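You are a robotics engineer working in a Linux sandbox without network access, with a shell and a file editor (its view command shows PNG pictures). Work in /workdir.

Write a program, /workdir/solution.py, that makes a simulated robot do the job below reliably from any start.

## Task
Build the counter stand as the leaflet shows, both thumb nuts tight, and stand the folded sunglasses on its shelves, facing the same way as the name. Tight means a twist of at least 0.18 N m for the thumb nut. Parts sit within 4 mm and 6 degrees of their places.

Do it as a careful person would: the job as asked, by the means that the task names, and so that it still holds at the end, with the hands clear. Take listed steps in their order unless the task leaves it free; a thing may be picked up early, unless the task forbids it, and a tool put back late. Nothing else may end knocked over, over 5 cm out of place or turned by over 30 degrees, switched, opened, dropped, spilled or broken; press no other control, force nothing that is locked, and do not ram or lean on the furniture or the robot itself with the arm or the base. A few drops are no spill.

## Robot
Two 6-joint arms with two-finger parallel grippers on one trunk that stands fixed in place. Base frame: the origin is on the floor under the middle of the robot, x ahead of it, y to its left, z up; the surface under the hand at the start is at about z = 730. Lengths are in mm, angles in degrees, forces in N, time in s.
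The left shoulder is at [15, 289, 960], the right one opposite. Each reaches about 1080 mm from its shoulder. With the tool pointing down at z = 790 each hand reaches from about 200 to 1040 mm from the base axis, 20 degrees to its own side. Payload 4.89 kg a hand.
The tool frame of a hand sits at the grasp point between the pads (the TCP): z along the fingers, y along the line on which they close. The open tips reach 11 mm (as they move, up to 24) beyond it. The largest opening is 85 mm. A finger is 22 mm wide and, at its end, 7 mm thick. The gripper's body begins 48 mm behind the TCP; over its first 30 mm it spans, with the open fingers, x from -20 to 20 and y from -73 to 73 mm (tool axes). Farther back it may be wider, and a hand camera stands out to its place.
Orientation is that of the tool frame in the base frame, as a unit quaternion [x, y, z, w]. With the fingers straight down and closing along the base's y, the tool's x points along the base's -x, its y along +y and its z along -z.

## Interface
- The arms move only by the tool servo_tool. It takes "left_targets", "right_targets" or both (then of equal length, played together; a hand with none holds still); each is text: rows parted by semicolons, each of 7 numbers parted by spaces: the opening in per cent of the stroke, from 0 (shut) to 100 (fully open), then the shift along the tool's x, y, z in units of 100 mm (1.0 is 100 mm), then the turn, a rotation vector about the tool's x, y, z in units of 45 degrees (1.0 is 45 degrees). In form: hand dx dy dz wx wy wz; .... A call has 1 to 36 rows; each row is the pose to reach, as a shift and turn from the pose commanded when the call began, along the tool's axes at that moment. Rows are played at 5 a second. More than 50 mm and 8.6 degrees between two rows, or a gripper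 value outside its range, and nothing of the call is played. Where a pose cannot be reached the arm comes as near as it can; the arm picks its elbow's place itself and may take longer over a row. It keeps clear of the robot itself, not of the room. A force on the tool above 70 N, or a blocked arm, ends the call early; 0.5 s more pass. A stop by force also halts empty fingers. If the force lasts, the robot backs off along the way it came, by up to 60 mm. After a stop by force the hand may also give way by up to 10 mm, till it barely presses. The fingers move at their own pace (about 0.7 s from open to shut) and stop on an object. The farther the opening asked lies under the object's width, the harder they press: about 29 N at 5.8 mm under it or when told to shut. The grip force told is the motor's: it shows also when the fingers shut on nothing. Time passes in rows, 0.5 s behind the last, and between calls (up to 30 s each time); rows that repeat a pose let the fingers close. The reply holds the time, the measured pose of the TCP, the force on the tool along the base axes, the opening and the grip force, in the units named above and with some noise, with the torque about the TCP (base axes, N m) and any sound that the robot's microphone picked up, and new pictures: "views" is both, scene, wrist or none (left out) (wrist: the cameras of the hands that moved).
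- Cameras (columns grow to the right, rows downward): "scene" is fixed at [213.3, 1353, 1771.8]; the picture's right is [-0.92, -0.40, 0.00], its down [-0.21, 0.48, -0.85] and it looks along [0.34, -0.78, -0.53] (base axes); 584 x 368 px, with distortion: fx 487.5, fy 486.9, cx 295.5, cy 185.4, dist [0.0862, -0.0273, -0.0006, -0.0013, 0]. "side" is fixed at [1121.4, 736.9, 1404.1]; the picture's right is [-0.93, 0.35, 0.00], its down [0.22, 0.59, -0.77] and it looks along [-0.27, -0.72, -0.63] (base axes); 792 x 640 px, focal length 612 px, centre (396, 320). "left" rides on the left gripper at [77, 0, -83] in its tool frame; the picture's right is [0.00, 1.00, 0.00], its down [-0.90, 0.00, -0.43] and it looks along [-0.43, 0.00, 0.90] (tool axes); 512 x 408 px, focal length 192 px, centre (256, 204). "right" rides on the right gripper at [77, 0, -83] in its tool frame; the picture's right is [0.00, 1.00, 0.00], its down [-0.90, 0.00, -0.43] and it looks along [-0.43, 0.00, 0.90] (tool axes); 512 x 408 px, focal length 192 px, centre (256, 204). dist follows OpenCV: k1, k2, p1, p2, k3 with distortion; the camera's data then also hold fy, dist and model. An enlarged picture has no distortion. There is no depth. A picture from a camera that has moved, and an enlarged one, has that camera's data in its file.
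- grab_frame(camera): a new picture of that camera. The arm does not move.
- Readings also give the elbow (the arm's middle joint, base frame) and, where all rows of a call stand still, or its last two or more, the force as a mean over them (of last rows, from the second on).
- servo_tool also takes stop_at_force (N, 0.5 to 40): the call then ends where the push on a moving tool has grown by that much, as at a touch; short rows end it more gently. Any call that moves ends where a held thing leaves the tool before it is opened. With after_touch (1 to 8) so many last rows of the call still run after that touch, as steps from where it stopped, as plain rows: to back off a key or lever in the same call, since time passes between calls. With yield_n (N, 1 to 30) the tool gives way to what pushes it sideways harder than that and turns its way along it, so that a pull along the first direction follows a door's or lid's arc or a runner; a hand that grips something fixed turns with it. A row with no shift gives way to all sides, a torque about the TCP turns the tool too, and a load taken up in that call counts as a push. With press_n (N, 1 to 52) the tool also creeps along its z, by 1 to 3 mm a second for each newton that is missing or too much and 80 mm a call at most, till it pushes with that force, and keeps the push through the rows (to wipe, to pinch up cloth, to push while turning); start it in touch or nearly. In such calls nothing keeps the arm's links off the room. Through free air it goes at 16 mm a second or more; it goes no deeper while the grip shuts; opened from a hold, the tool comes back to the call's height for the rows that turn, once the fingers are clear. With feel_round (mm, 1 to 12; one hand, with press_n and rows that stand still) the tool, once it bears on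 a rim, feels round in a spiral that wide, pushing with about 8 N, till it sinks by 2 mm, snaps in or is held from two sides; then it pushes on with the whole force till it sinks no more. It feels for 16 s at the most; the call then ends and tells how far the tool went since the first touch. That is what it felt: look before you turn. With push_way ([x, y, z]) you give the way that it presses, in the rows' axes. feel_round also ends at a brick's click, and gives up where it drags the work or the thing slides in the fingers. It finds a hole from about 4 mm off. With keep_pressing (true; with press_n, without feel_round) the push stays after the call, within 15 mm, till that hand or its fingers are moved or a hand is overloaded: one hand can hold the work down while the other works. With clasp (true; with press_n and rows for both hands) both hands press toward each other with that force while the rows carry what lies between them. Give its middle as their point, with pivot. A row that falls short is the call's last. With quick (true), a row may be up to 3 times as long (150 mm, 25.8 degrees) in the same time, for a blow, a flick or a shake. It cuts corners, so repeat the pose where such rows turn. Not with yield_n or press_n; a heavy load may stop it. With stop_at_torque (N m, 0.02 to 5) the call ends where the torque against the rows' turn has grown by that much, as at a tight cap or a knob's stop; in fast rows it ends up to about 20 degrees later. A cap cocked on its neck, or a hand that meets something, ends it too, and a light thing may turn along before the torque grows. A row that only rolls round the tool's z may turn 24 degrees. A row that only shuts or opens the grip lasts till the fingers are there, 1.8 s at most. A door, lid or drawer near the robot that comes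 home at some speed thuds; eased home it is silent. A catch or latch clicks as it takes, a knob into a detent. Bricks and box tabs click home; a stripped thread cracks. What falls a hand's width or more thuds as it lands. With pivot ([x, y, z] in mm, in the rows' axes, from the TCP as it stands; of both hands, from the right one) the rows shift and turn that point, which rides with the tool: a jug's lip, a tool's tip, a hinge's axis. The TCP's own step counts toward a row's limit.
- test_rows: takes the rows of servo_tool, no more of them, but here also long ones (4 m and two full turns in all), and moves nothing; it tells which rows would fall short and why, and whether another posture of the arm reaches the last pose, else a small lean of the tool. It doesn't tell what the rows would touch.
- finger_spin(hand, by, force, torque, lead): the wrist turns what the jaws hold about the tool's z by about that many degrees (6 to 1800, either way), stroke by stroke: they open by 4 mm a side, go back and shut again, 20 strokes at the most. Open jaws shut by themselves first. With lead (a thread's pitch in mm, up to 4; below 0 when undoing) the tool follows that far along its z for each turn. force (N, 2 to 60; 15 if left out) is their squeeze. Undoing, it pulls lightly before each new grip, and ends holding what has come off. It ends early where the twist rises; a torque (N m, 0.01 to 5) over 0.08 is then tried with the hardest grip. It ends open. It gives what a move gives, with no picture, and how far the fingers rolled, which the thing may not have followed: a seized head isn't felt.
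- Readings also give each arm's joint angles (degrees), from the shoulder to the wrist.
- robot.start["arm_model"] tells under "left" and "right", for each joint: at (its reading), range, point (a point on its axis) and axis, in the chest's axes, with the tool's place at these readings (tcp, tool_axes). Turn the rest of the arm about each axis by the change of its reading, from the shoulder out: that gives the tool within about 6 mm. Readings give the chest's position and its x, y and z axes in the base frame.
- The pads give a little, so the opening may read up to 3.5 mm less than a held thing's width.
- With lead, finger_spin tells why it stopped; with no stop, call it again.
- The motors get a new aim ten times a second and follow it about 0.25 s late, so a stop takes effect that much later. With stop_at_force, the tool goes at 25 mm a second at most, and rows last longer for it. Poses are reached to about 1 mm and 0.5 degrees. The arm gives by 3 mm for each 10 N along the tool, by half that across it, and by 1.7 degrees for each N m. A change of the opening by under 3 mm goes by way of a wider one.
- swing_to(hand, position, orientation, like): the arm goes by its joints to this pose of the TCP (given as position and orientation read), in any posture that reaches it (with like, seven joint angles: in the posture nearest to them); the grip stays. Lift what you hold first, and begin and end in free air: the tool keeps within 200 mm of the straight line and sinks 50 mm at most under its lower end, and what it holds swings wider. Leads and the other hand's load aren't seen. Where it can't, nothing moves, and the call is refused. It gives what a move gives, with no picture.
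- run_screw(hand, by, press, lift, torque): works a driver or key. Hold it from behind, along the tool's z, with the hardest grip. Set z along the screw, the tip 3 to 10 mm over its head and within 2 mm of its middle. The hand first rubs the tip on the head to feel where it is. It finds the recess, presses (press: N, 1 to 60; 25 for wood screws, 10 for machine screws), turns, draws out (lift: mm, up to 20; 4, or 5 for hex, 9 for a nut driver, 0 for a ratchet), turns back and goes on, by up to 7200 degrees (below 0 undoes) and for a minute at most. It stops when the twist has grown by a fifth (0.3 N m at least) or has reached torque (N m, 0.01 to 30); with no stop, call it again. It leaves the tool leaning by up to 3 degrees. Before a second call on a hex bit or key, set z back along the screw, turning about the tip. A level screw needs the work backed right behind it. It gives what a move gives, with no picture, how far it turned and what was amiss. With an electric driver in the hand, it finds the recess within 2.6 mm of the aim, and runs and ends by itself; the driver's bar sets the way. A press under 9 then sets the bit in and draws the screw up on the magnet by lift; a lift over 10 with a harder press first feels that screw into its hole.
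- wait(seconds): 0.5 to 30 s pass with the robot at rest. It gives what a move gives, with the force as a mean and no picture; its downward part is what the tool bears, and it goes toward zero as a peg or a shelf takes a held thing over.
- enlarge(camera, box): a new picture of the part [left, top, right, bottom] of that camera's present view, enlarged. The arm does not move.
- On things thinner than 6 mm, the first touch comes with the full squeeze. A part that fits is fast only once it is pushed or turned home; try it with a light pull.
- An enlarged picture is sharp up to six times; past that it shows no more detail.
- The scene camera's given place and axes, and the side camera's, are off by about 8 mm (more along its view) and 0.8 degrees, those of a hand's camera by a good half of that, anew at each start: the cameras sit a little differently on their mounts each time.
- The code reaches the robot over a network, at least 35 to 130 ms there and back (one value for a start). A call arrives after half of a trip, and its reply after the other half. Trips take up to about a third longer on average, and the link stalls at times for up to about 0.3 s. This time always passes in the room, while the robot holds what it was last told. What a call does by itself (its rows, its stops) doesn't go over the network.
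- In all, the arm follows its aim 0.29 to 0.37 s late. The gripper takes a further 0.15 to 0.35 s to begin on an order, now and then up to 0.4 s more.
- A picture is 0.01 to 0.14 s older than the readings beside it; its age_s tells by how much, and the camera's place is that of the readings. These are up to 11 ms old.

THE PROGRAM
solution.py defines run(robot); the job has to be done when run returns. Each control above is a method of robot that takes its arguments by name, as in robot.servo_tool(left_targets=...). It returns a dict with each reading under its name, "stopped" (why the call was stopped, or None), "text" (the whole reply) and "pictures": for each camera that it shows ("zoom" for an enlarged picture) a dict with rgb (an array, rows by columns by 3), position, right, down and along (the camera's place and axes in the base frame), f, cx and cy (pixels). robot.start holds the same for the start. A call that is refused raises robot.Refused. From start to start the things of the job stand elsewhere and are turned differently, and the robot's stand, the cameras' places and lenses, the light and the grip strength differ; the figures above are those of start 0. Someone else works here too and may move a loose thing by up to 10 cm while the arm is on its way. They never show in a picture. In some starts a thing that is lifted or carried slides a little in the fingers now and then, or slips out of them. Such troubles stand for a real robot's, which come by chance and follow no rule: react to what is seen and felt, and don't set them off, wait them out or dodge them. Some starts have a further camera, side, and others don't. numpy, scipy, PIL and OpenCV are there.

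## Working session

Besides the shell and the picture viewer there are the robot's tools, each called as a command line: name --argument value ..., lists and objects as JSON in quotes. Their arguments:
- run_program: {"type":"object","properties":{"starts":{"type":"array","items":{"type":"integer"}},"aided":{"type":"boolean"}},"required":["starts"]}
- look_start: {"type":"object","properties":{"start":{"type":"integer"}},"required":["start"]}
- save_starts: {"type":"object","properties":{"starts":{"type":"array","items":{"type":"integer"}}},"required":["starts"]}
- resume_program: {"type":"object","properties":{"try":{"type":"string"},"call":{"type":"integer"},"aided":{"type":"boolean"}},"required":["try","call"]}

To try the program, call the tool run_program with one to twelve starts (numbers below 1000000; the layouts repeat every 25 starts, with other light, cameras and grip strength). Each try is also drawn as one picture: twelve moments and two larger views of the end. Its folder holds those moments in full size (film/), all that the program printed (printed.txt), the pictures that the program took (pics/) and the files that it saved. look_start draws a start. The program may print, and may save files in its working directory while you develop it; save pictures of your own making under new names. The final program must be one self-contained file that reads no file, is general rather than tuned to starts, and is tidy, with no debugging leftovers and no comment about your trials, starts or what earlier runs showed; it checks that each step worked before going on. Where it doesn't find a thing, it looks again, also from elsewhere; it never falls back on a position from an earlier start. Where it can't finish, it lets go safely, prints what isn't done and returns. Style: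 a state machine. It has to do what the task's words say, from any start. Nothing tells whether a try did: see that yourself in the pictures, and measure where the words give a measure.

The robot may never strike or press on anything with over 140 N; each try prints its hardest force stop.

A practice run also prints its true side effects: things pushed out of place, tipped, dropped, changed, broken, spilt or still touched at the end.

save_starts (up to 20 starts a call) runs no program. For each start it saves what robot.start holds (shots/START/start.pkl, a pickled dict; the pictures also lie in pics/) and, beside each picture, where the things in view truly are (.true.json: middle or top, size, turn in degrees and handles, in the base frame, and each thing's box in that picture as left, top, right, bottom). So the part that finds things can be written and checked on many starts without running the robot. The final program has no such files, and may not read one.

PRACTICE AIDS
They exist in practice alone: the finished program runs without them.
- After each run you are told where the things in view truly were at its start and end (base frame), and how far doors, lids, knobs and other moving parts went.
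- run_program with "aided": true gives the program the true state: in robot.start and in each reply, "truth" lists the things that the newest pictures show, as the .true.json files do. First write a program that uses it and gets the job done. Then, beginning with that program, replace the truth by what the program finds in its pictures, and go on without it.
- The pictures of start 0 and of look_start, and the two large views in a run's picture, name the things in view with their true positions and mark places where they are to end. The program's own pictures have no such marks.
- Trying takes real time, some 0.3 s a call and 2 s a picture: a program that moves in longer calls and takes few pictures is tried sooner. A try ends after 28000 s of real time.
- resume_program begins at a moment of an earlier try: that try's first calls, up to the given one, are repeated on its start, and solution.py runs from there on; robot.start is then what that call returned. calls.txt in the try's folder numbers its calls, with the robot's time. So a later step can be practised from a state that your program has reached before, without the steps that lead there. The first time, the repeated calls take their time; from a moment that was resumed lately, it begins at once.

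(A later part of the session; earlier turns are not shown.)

```bash
cd /workdir; cat src/f_cell.py
```

```text
# ---------------------------------------------------------------------------- the robot in its cell

STRAIGHT_DOWN = about(Y, 180)
FIRM_HOLD_DOUBT = np.array([4, 0.5, 3, 0.4, 5, 0.4])
SOFT_HOLD_DOUBT = np.array([4, 1, 3, 1.2, 5, 1.2])
JAMMED_HOLD_DOUBT = np.array([12, 3, 9, 10, 15, 10])
SLID_HOLD_DOUBT = np.array([25, 3, 25, 10, 25, 10])
HONEYCOMB = frame(sorted(((1.7 * i + 0.85 * j, 1.47 * j, 0) for i, j in itertools.product(range(-2, 3), repeat=2)
                          if abs(i + j) < 3), key=length))


class Cell(Scene):
    """The robot among the things, and its basic moves. `setbacks` are the plans that failed in the present step."""

    def __init__(self, robot):
        super().__init__()
        self.robot = robot
        self.arms = [Arm("left", robot.start), Arm("right", robot.start)]
        self.at_rest = True
        self.setbacks = []

    def other(self, arm):
        return self.arms[arm is self.arms[0]]

    def obstacles(self, *without):
        room = [box((self.table_front - 10, 1600), 1200, (0, self.table)), TRUNK]
        return np.concatenate([room] + [thing.hull for thing in self.things if thing not in without])

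    def free_spots(self, thing, count=120):
        """Poses on the table at which the thing can be put down with room round it."""
        grid = [(x, y, self.table) for x in range(520, 900, 30) for y in range(-560, 560, 30)
                if self.inland((x, y)) > 40]
        poses = frame(grid)[:, None] @ about(Z, np.arange(0, 360, 20)) @ frame(-thing.shape.middle * (1, 1, 0))
        poses = poses.reshape(-1, 4, 4)
        bounds = box(*zip(thing.shape.corners.min(0), thing.shape.corners.max(0)))
        room = clearance(poses[:, None] @ bounds, self.obstacles(thing)[2:], 70)
        mixing = np.random.default_rng(0).uniform(0, 20, len(poses))
        order = np.argsort(0.05 * np.abs(poses[:, 0, 3] - 740) + mixing - room)
        return poses[order[room[order] > 20][:count]]

    def call(self, control, **arguments):
        reply = getattr(self.robot, control)(**arguments)
        self.at_rest, widths = control != "servo_tool", [arm.width for arm in self.arms]
        for arm in self.arms:
            if f"{arm.name}_position" in reply:
                arm.read(reply)
        for arm, width in zip(self.arms, widths):
            if arm.load:
                arm.load.pose = arm.tool @ inv(arm.hold)
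                if not arm.holding:
                    raise Trouble(f"the {arm.load.name} slipped out of the hand")
                if abs(arm.width - width) > 4:
                    arm.follow_slide()
                    raise Trouble(f"the {arm.load.name} has slid in the hand")
        return reply

    def play(self, arm, tools, opening=None, **options):
        """Plays tool frames as rows. Tells why the arm stopped early, if it did."""
        if opening is not None:
            arm.opening = opening
        while len(tools):
            steps = inv(arm.command) @ tools
            wide = np.nonzero(length(turn_of(steps)) > 160)[0]
            count = min([36, len(tools), *wide[:1]])
            rows = np.column_stack([np.full(count, arm.opening / STROKE * 100),
                                    place_of(steps[:count]) / 100, turn_of(steps[:count]) / 45])
            text = "; ".join(" ".join(f"{value:.6f}" for value in row) for row in rows)
            stopped = self.call("servo_tool", **{f"{arm.name}_targets": text}, **options)["stopped"]
            if stopped or "press_n" in options:
                arm.command = arm.tool
                return stopped
            arm.command, tools = tools[count - 1], tools[count:]
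        return None

    def glide(self, arm, tool, step=25.0, **options):
        """A straight move."""
        distance, angle = apart(arm.command, tool)
        count = int(max(distance / step, angle / 6)) + 1
        return self.play(arm, blend(arm.command, tool, np.arange(1, count + 1) / count), **options)

    def press(self, arm, tools, force):
        """Plays tool frames while pushing straight down."""
        self.play(arm, tools, press_n=force, push_way=(-arm.command[2, :3]).tolist())

    def set_fingers(self, arm, opening):
        self.play(arm, arm.command[None], opening)

    def settle(self, arm, tool, within=0.4, tries=4):
        """Goes to a tool frame close by in free air, and trims the pose till it reads right."""
        for _ in range(tries):
            arm.command = blend(arm.command, arm.tool, 0.7)
            if self.glide(arm, tool, 12, stop_at_force=15):
                raise Trouble(f"the {arm.name} hand met something")
            if close(arm.tool, tool, within, 0.7 * within):
                break

    def travel(self, arm, tool, opening=None):
        """Takes the arm, and what it holds, through free air to a tool frame."""
        if not close(arm.tool, arm.command, 3, 0.8):
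            arm.command = arm.tool
        (start, goal), (_, margin) = arm.solve(np.array([arm.command, tool]))
        if margin < -3:
            raise NoWay(f"the {arm.name} arm can't reach the pose")
        hand = [hand_boxes(round(arm.width))]
        if arm.load:
            hand.append(inv(arm.hold) @ arm.load.shape.hull)
        if opening is not None and abs(opening - arm.width) > 1:
            hand.append(hand_boxes(opening))
        obstacles = np.concatenate([self.obstacles(arm.load), grown(self.other(arm).body(), 5)])
        path, room = route(arm, start, goal, np.concatenate(hand), obstacles, self.table, self.table_front + 140)
        tools = arm.links(path)[0]
        distance, angle = apart(tools[:-1], tools[1:])
        if arm.load:
            room = np.minimum(room, length(place_of(tools) - place_of(tool)) / 4)
        pace = np.clip(np.minimum(room[:-1], room[1:]) / 30, 0.3, 1)
        effort = np.r_[0, np.cumsum(np.maximum(distance / 46, angle / 8) / pace + 1e-6)]
        marks = np.linspace(0, effort[-1], int(effort[-1]) + 2)[int(close(tools[0], arm.command, 1, 0.2)):]
        rows = arm.links(np.column_stack([np.interp(marks, effort, joint) for joint in path.T]))[0]
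        stopped = self.play(arm, np.concatenate([rows, [tool]]), opening)
        if not stopped and not close(arm.tool, tool, 6, 3):
            self.call("wait", seconds=1)
        missed = apart(arm.tool, tool)[0]
        arm.command = blend(arm.command, arm.tool, 0.6 if missed < 6 else 1)
        if stopped or missed > 12:
            raise Trouble(f"the {arm.name} arm did not arrive")

    def park(self, *arms):
        for arm in arms:
            home = frame((arm.base[0] + 380, arm.base[1] + 60 * arm.side, self.table + 330)) @ STRAIGHT_DOWN
            if not arm.load and not close(arm.tool, home, 20, 10):
                self.travel(arm, home, STROKE)

    def look(self, arm, points, margin=0.12):
        """A picture of the arm's camera, enlarged to what it takes to show the points."""
        if not self.at_rest:
            self.call("wait", seconds=0.5)
        local = carry(inv(arm.tool @ CAMERA_MOUNT), points)
        pixels = np.clip(FOCAL * local[:, :2] / np.maximum(local[:, 2:], 1) + FRAME_SIZE / 2, 0, FRAME_SIZE)
        share = np.clip((np.ptp(pixels, axis=0) / FRAME_SIZE).max() * (1 + 2 * margin), 1 / 6, 1)
        half = FRAME_SIZE * share / 2
        middle = np.clip((pixels.min(0) + pixels.max(0)) / 2, half, FRAME_SIZE - half)
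        reply = self.call("enlarge", camera=arm.name, box=[round(v) for v in (*(middle - half), *(middle + half))])
        screens = np.concatenate([arm.body()[6:-3], self.other(arm).body()])
        return Picture(reply["pictures"]["zoom"], arm, screens)

    def observe(self, arm, points, slants, distances, prefer=None, avoid=()):
        """Takes the arm's empty hand to where its camera sees the points. Tells whether it got there."""
        obstacles = np.concatenate([self.obstacles(), self.other(arm).body(), *avoid])
        screens = np.concatenate([self.other(arm).body(), self.solids()])
        for tool in viewpoints(arm, points.mean(0), points, obstacles, screens, slants, distances, prefer)[:40:8]:
            try:
                self.travel(arm, tool, STROKE)
                return True
            except NoWay:
                continue
        return False

    def view(self, points, slants, distances, prefer=None):
        """Pictures of the points from each free hand that can get a view of them."""
        pictures = []
        for arm in self.arms:
            if not arm.load and self.observe(arm, points, slants, distances, prefer):
                pictures.append(self.look(arm, points))
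                self.park(arm)
        return pictures

    def sweep(self, aside):
        """Pictures of the whole table, from places that lie `aside` of the usual ones."""
        pictures = []
        for arm, lanes in zip(self.arms, ((330, 60), (-480, -200))):
            for y, (x, pitch) in itertools.product(() if arm.load else lanes, ((700, 26), (760, 53))):
                camera = frame((x - abs(aside) / 2, y + aside, self.table + 470)) @ about(Y, 180 - pitch) @ about(Z, 90)
                try:
                    self.travel(arm, camera @ inv(CAMERA_MOUNT), STROKE)
                except NoWay:
                    continue
                pictures.append(self.look(arm, carry(camera, np.array([(-72, -97, 100), (72, 17, 100)])), 0))
            self.park(arm)
        return pictures

    def close_in(self, arm, tool):
        """Brings the open fingers round a thing."""
        self.settle(arm, tool @ along(Z, -STAND_OFF), 1.5, 1)
        self.settle(arm, tool @ along(Z, -26), 0.7, 3)
        if self.glide(arm, tool, stop_at_force=8) and not close(arm.tool, tool, 3, 3):
            raise Trouble(f"the {arm.name} hand met something")

    def clasp(self, arm, thing, grip):
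        """Shuts the fingers on a thing; on sunglasses only lightly."""
        for opening in np.arange(grip.width - 2, 5, -3.1) if "glasses" in thing.name else [0]:
            self.set_fingers(arm, opening)
            if arm.squeeze > 7:
                break
        if not arm.holding or abs(arm.width - grip.width) > 6:
            raise Trouble(f"the fingers did not find the {thing.name}")
        miss = place_of(inv(thing.pose @ grip.taken().tool) @ arm.tool) * (1, 0, 1)
        arm.load, arm.grip, arm.hold = thing, replace(grip, skew=frame()), grip.tool @ frame(miss)

    def let_go(self, arm):
        arm.load = None
        self.set_fingers(arm, arm.grip.opening(releasing=True))
        self.glide(arm, arm.command @ along(Z, -STAND_OFF), 20)

    def measure_hold(self, arm, pictures):
        """Measures how the held thing sits between the fingers."""
        thing, tool = arm.load, next(picture.tool for picture in pictures if picture.arm is arm)
        shape, soft = HELD_MIRROR if thing.shape is MIRROR else thing.shape, "glasses" in thing.name
        usual, jammed = SOFT_HOLD_DOUBT if soft else FIRM_HOLD_DOUBT, arm.width > arm.grip.width + 1.2 and not soft

        def fitted(doubt):
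            return self.measure(Guess(shape, tool @ inv(arm.hold), tool @ along(Z, 8), doubt), pictures, thing)

        fits = [fitted(usual), fitted(JAMMED_HOLD_DOUBT if jammed else usual * (3, 1, 3, 1, 3, 1))]
        if max(fit.agreement for fit in fits) < 0.12:
            fits.append(fitted(SLID_HOLD_DOUBT))
        best = fits[np.argmax([fit.agreement - handicap for fit, handicap in zip(fits, (0, 0.05, 0.15))])]
        if best.agreement > 0.05:
            arm.hold = inv(best.pose) @ tool
            thing.pose = arm.tool @ inv(arm.hold)

    def hover(self, arm, pose, entry, spot):
        """Holds the load over a pose that it is to enter, and looks at it and at the spot with both cameras."""
        thing, observer = arm.load, self.other(arm)
        self.travel(arm, along(Z, entry + HOVER) @ pose @ arm.hold)
        points = np.concatenate([thing.corners, spot + 14 * CUBE])
        ways = pose @ arm.hold @ along(Z, [0, -STAND_OFF])
        room = arm.boxes(arm.solve(ways)[0], hand_boxes(arm.grip.opening()))
        across = 0.65 if thing.shape is NUT else 1
        self.observe(observer, points, (62, 50, 75), 200 + thing.shape.radius + np.array([0, 90, 200]),
                     lambda rays, _: 2 * np.abs(across - np.abs(unit(rays * (1, 1, 0)) @ arm.tool[:3, 1])), room)
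        pictures = [self.look(hand, points) for hand in self.arms]
        self.measure_hold(arm, pictures)
        return pictures

    def lower(self, arm, mouth, seat, entry, slack, force):
        """Lowers the load along the mouth's axis, and on to its seat. Tells whether it came within `slack` of that."""
        def height():
            return arm.load.pose[2, 3] - seat[2, 3]

        self.settle(arm, along(Z, entry + 4) @ mouth @ arm.hold)
        stopped = self.glide(arm, along(Z, max(entry - 16, -7)) @ mouth @ arm.hold, 2, stop_at_force=force)
        if not stopped and entry > 9:
            self.glide(arm, along(Z, -7) @ seat @ arm.hold, 4, stop_at_force=force)
        before = np.inf
        while slack < height() < before - 3:
            before = height()
            self.press(arm, np.array([arm.command] * 6), force + 3)
        if height() <= slack:
            return True
        self.glide(arm, along(Z, entry + 5 - height()) @ arm.command, 12)
        return False

    def insert(self, arm, mouth, seat, entry, slack):
        """Lowers the load into its seat. Where it catches on the rim, it is lifted and tried a little aside."""
        if not any(self.lower(arm, aside @ mouth, seat, entry, slack, 5) for aside in HONEYCOMB):
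            raise Trouble(f"the {arm.load.name} does not go into its place")

    def lay(self, arm, pose, slack):
        """Lowers the load till it stands on what is under it, a little to the front or back if it catches."""
        if not any(self.lower(arm, place, place, 6, slack, 2.5) for place in pose @ along(Y, [0, -1.3, -2.6, 1.5])):
            raise Trouble(f"the {arm.load.name} does not go down to its place")

    def set_down(self, arm, pose, entry=0):
        self.park(self.other(arm))
        self.hover(arm, pose, entry, place_of(pose))
        if entry:
            self.insert(arm, pose, pose, entry, 7)
        else:
            self.lay(arm, pose, 7)
        self.let_go(arm)
        self.park(self.other(arm))
```

```bash
cd /workdir; cat src/g_job.py
```

```text
# ---------------------------------------------------------------------------- the job

SNUG, TIGHT = 0.1, 0.26
ROUNDS = 24


class Job(Cell):
    """The state machine: each state does its work and returns the next one."""

    def __init__(self, robot):
        super().__init__(robot)
        self.done, self.tight, self.first_pictures = {}, [], []
        self.step = self.thing = self.plan = self.origin = self.last_seen = None
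        self.rounds = 0

    def work(self):
        """Runs the states. Trouble, a refused call or any other fault leads to recovery."""
        state = self.survey
        while state:
            try:
                state = state()
            except Exception as trouble:
                print(f"{state.__name__}: {trouble}")
                self.rounds += 1
                self.setbacks += [self.plan] * bool(self.plan)
                state = self.recover if self.rounds < ROUNDS else self.give_up

    @property
    def holder(self):
        return next((arm for arm in self.arms if arm.load), None)

    def seat(self, step):
        return self.foot.pose @ step.seat

    def seated(self, thing):
        """The thing as it would be in the present step's seat."""
        return Thing(thing.name, self.seat(self.step), self.foot, self.step.entry + 5)

    def sits(self, thing, step, height=3):
        misses = inv(self.seat(step)) @ thing.pose @ thing.shape.turns
        x, y, z = place_of(misses[0])
        square = length(turn_of(misses)).min() < (15 if thing.shape is NUT else 7)
        return np.hypot(x, y) < 6 and abs(z) < height and square

    def survey(self):
        """Finds the table and everything on it."""
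        self.things, self.first_pictures = [], []
        pictures = self.first_pictures
        for arm in self.arms:
            self.find_pads(self.look(arm, carry(arm.tool, PADS.corners)))
        for aside in (0, 70, -70):
            pictures += self.sweep(aside)
            self.find_table(pictures)
            if self.calibrate(pictures):
                for name in SHAPES:
                    self.discover(name, pictures, fallen=aside < 0 and bool(SHAPES[name].grips))
                if not any(self.lacking(step.name) for step in STEPS):
                    break
        if not self.named("foot"):
            raise Trouble("the foot is not to be seen")
        return self.align_cameras

    def align_cameras(self):
        """Takes close pictures of the foot from all sides, to learn how the hand cameras are mounted."""
        points, pictures = carry(self.foot.pose, FOOT.corners * (0.8, 1, 1)), self.first_pictures
        for arm in self.arms:
            tools = [STRAIGHT_DOWN]
            for slants, distance in [((10, 0, 20), 230)] + 2 * [((40, 30), 260), ((25, 10), 170)]:
                def novel(_, options):
                    return -np.minimum(apart(options[:, None], np.array(tools))[1].min(1), 100) / 40

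                if self.observe(arm, points, slants, (distance, distance + 60), novel):
                    pictures.append(self.look(arm, points))
                    tools.append(arm.tool)
            self.park(arm)
        if not self.calibrate(pictures):
            raise Trouble("the pictures of the foot do not agree")
        self.step, self.first_pictures = STEPS[0], []
        return self.choose

    def choose(self):
        """Goes on to the first open step, and plans the way of its part."""
        for self.step in (step for step in STEPS if step not in self.done):
            things = [thing for thing in self.named(self.step.name) if thing not in self.done.values()]
            things = [thing for thing in things if thing.carrier is self.foot] or things
            if not things:
                return self.give_up
            first = things[0]
            if self.sits(first, self.step) and not first.unsure and (first.shape is not NUT or first in self.tight):
                self.done[self.step], self.rounds, self.setbacks = first, 0, []
                continue
            if first.shape is BOARD and first.unsure:
                self.thing = first
                return self.identify
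            plans = {Planner(self, thing, self.step).from_table(): thing for thing in things}
            self.plan = best_of(plans)
            self.rounds += 1 if self.plan else ROUNDS // 3
            if self.rounds >= ROUNDS:
                return self.give_up
            self.thing = plans[self.plan]
            if not self.plan:
                return self.miss(self.thing, "is out of reach where it was seen")
            return self.slide if self.plan.action == "slide" else self.approach
        return self.inspect

    def identify(self):
        """Looks at the part from one side after another, till its marks tell which way round it is."""
        thing, holder, turns = self.thing, self.holder, FLIPS[self.thing.name]
        votes, likely = 0, np.ones(len(turns), bool)
        self.park(*self.arms)
        for distance in (260, 200, 340, 260):
            poses = thing.pose @ turns[likely]
            faces = np.concatenate([poses[:, :3, :3] @ mark.inward for mark in MARKS[thing.name]])
            pictures = self.view(thing.corners, (55, 45, 65), distance + np.array([0, 100, 220]),
                                 lambda rays, _: 4 * (1 - (rays @ faces.T).max(1)))
            if holder:
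                pictures.append(self.look(holder, thing.corners))
                self.measure_hold(holder, pictures)
            elif not self.relocate(thing, pictures):
                return self.miss(thing)
            votes += np.array([self.markings(thing, pose, pictures) for pose in thing.pose @ turns])
            likely = votes > votes.max() - 0.3
            if likely.sum() == 1:
                turn = turns[likely][0]
                thing.pose, thing.unsure = thing.pose @ turn, False
                if holder:
                    holder.turn_load(turn)
                    self.origin.pose = self.origin.pose @ turn
                return self.carry_on if holder else self.choose
        raise Trouble(f"it can't be made out which way round the {thing.name} is")

    def approach(self):
        """Brings the open hand before the part and looks whether it is still there."""
        arm, grip, thing = self.plan.arm, self.plan.grip, self.thing
        self.park(self.other(arm))
        self.travel(arm, thing.pose @ grip.taken().tool @ along(Z, -STAND_OFF), grip.opening())
        planned = thing.pose
        if not self.relocate(thing, [self.look(arm, np.concatenate([thing.corners, place_of(planned) + 35 * CUBE]))]):
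            return self.miss(thing)
        if thing.shape is NUT:
            thing.pose = frame(place_of(thing.pose) - place_of(planned)) @ planned
        return self.take if close(thing.pose, planned, 7, 5) else self.choose

    def slide(self):
        """Slides the mirror, which lies too flat to be gripped, with the finger tips pressed on it."""
        arm, press, thing = self.plan.arm, self.plan.grip, self.thing
        start, goal = (face @ press.tool for face in (upper_face(thing.pose), self.plan.pose))
        self.park(self.other(arm))
        self.travel(arm, start @ along(Z, -STAND_OFF), press.width)
        self.settle(arm, start @ along(Z, -30), 1.5, 1)
        if self.glide(arm, start @ along(Z, 5), 4, stop_at_force=5):
            goal[2, 3] = arm.command[2, 3]
            self.press(arm, blend(arm.command, goal, np.clip(np.arange(-2, 34) / 32, 0, 1)), 10)
            thing.pose = self.plan.pose @ MIRROR_LYING
        self.glide(arm, arm.command @ along(Z, -STAND_OFF))
        self.last_seen = place_of(upper_face(thing.pose))
        return self.search

    def take(self):
        """Grips the part and lifts it free."""
        arm, grip, thing = self.plan.arm, self.plan.grip, self.thing
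        self.close_in(arm, thing.pose @ grip.taken().tool)
        fit = self.measure(self.expected(thing, 2), [self.look(arm, thing.corners, 0.3)], thing)
        if fit.sight > 0.25 and (fit.agreement < 0.05 or apart(fit.pose, thing.pose)[0] > 5):
            raise Trouble(f"the {thing.name} is no longer between the fingers")
        if thing.shape is NUT and self.sits(thing, self.step, 9):
            arm.grip = grip
            return self.tighten
        self.origin = replace(thing)
        self.clasp(arm, thing, grip)
        thing.carrier, thing.rise = None, Thing.rise
        self.glide(arm, along(Z, self.origin.rise) @ arm.command, 10)
        return self.carry_on

    def carry_on(self):
        """Plans the way on for the part as it is held."""
        arm = self.holder
        self.park(self.other(arm))
        self.plan = Planner(self, self.thing, self.step).onward({arm: ([arm.grip], np.zeros(1))})
        if not self.plan:
            return self.put_back
        return {"seat": self.mount, "put down": self.put_down, "hand over": self.hand_over}[self.plan.action]

    def put_down(self):
        """Lays the part where a hand can take it afresh."""
        self.set_down(self.holder, self.plan.pose)
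        self.thing.pose = self.plan.pose
        return self.choose

    def put_back(self):
        """Returns the part to where it was taken from or, if that is out of reach, to a free spot on the table."""
        arm, thing = self.holder, self.thing
        poses = np.concatenate([[self.origin.pose], self.free_spots(thing)])
        costs = visit_costs(arm, poses, [arm.grip], self.obstacles(thing), self.origin.rise, True)[:, 0]
        elsewhere = np.isinf(costs[0]) and np.isfinite(costs).any()
        place = Thing(thing.name, poses[costs.argmin()]) if elsewhere else self.origin
        self.set_down(arm, place.pose, place.rise - 5 if place.carrier else 0)
        thing.move_to(place)
        return self.choose

    def hand_over(self):
        """Passes the part to the other hand."""
        giver, grip, thing = self.holder, self.plan.next_grip, self.thing
        taker = self.other(giver)
        self.travel(giver, self.plan.pose @ giver.hold)
        self.travel(taker, thing.pose @ grip.tool @ along(Z, -STAND_OFF), grip.opening())
        self.measure_hold(giver, [self.look(arm, thing.corners) for arm in self.arms])
        self.close_in(taker, thing.pose @ grip.tool)
        self.clasp(taker, thing, grip)
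        self.let_go(giver)
        self.rounds += 1
        return self.carry_on if self.rounds < ROUNDS else self.give_up

    def mount(self):
        """Aims the part at what it goes on, and lowers it into its seat."""
        arm, step, thing, seat = self.holder, self.step, self.thing, self.seat(self.step)
        offset = inv(seat) @ self.plan.pose
        drop = offset[2, 3]
        arm.turn_load(about(Z, -turn_of(offset)[2]))
        pictures = self.hover(arm, along(Z, drop) @ seat, step.entry - drop, place_of(seat) + step.entry * Z)
        if thing.unsure:
            return self.identify
        if not close(arm.hold, arm.grip.tool, 9, 8):
            raise Trouble(f"the {thing.name} has shifted in the hand")
        mouth = self.measure_mouth(pictures)
        if "glasses" in thing.name:
            self.lay(arm, frame(place_of(seat - mouth) / 2) @ mouth, 3)
        elif thing.shape is NUT:
            self.insert(arm, mouth, mouth, step.entry, 8)
            return self.tighten
        elif drop:
            self.insert(arm, along(Z, drop + 7) @ mouth, along(Z, drop + 7) @ seat, step.entry - drop - 7, 2)
        else:
            self.insert(arm, mouth, seat if step.supports else mouth, step.entry, 2.5)
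        return self.release

    def measure_mouth(self, pictures):
        """The present step's seat, put where the parts that it goes on are seen to stand."""
        step, seat, shifts = self.step, self.seat(self.step), []
        for support, nominal in ([(self.done[STEPS[number]], self.seat(STEPS[number])) for number in step.supports]
                                 or [(self.foot, self.foot.pose)]):
            guess = Guess(support.shape, nominal, nominal @ along(Z, 14), np.array([1, 1, 0.5, 1.5, 1.5, 1.5]))
            if support.shape is FOOT:
                guess = Guess(FOOT, nominal, seat, np.array([1.5, 1.5, 0.5, 0, 0, 0.3]))
            fit = self.measure(guess, pictures, support)
            if fit.sight > 0.2 and fit.agreement < 0 and fit.quality < 0.4:
                self.last_seen = place_of(seat)
                raise Trouble(f"the {support.name} is not in its place")
            shifts.append(fit.pose @ inv(nominal))
        left, right = (carry(shift @ seat, np.array([(x, 0, step.entry)]))[0]
                       for shift, x in ((shifts[0], -62), (shifts[-1], 62)))
        x = unit((right - left) * (1, 1, 0))
        mouth = frame_of_axes((left + right) / 2 - step.entry * Z, x, np.cross(Z, x), Z)
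        if step.name == "nut":
            mouth = self.measure(Guess(STUD, mouth, mouth, np.array([1.5, 1.5, 0.3, 0, 0, 0])), pictures).pose
        return mouth

    def tighten(self):
        """Turns the nut stroke by stroke: lightly till it is snug, then slowly with the full grip."""
        arm = self.plan.arm
        arm.load, grip, seat = None, arm.grip, self.seat(self.step)
        axis = seat @ about(Z, turn_of(inv(seat) @ arm.tool @ inv(grip.tool))[2])
        obstacles = np.concatenate([self.obstacles(self.thing), self.other(arm).body()])
        first, last = stroke_range(arm, axis @ along(Z, 1), grip, obstacles)

        def swing(end, pace, sink, **options):
            start = turn_of(inv(axis) @ arm.command @ inv(grip.tool))[2]
            shares = np.linspace(0, 1, int(abs(end - start) / pace) + 2)[1:]
            poses = axis @ along(Z, 2 - sink * shares) @ about(Z, start + shares * (end - start))
            return self.play(arm, poses @ grip.tool, **options)

        stops = 0
        for turned in range(0, 4500, first - last):
            self.set_fingers(arm, grip.opening(releasing=True))
            swing(first, 22, 0, quick=True)
            firm = stops or turned > 2800
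            self.set_fingers(arm, 0 if firm else grip.width - 3.5)
            if not arm.holding or abs(arm.width - grip.width) > 4:
                raise Trouble("the nut is not on its post")
            stopped = (swing(last, 3, 1, stop_at_torque=TIGHT) if firm else
                       swing(last, 20, 1.5, quick=True, stop_at_torque=SNUG))
            stops = stops + 1 if stopped else 0
            if stops == 3:
                self.tight.append(self.thing)
                return self.release
        self.thing.move_to(self.seated(self.thing))
        raise Trouble("the nut does not come tight")

    def release(self):
        """Lets go, and looks whether the part sits in its place."""
        arm, thing = self.plan.arm, self.thing
        thing.move_to(self.seated(thing))
        self.let_go(arm)
        found = self.relocate(thing, [self.look(hand, thing.corners, 0.25) for hand in self.arms])
        self.park(self.other(arm))
        return self.choose if found else self.miss(thing)

    def inspect(self):
        """Looks the finished stand over."""
        self.park(*self.arms)
        corners = np.concatenate([thing.corners for thing in self.done.values()])
        pictures = self.view(corners, (45, 55, 35), (360, 440, 520))
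        for step, thing in self.done.items():
            fit = self.measure(self.expected(thing, 2), pictures, thing)
            if thing.shape is not MIRROR and fit.sight > 0.5 and not fit.plausible:
                self.step = step
                return self.miss(self.done.pop(step))
        print("The stand is built and the sunglasses stand on it.")
        return None

    def miss(self, thing, finding="is not where it was expected"):
        print(f"the {thing.name} {finding}")
        self.thing, self.last_seen = thing, place_of(thing.pose)
        return self.search

    def search(self):
        """Looks for a missing part round the place where it was last seen, then all over the table."""
        thing = self.thing
        self.park(*self.arms)
        ring = (*self.last_seen[:2], self.table + 30) + CUBE * (140, 140, 30)
        pictures = self.view(ring, (20, 35, 5, 50), (360, 440, 520))
        for aside, enough in ((None, 0.35), (0, FOUND), (70, 0)):
            if aside is not None:
                pictures += self.sweep(aside)
            for base in self.named("foot") + self.named("block"):
                fit = self.measure(self.expected(base, 1), pictures, base)
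                if fit.sight > 0.3 and fit.agreement < 0.1 and fit.quality < 0.4:
                    self.relocate(base, pictures)
            if self.holder:
                self.last_seen = None
                return self.carry_on
            if self.relocate(thing, pictures, fallen=True):
                nearer = self.view(thing.corners, (35, 20, 50), 170 + thing.shape.radius + np.array([0, 80, 160]))
                if self.relocate(thing, nearer + pictures[:2], fallen=True) > enough:
                    self.last_seen = None
                    return self.choose
        return self.give_up

    def recover(self):
        """Draws the empty hands back after trouble, and takes the work up again."""
        for arm in self.arms:
            arm.command = arm.tool
        for arm in self.arms:
            dropped = arm.load and not arm.holding
            if dropped:
                thing, arm.load, self.last_seen = arm.load, None, place_of(arm.load.pose)
                places = [self.origin, self.seated(thing)]
                thing.move_to(min(places, key=lambda place: length((place_of(place.pose) - self.last_seen)[:2])))
            elif arm.load:
                arm.grip = replace(arm.grip, tool=arm.hold)
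            others = np.concatenate([self.obstacles(), self.other(arm).body()])
            if dropped or not arm.load and clearance(arm.body(), others) < 25:
                self.set_fingers(arm, max(arm.opening, min(arm.width + RELEASE_SLACK, STROKE)))
                self.glide(arm, arm.command @ along(Z, -STAND_OFF), stop_at_force=15)
        if not self.step:
            return self.survey
        if self.last_seen is not None:
            return self.search
        if not self.holder:
            return self.choose
        return self.carry_on if len(self.setbacks) % 3 else self.put_back

    def give_up(self):
        """Puts back what is held, clears the hands and tells what is left undone."""
        for _ in range(3):
            try:
                self.recover()
                if self.holder:
                    self.put_back()
                self.park(*self.arms)
                break
            except Exception as trouble:
                print(f"give_up: {trouble}")
        print("Not done:", ", ".join(step.name for step in STEPS if step not in self.done) or "the last check")
        return None


def run(robot):
    Job(robot).work()
```

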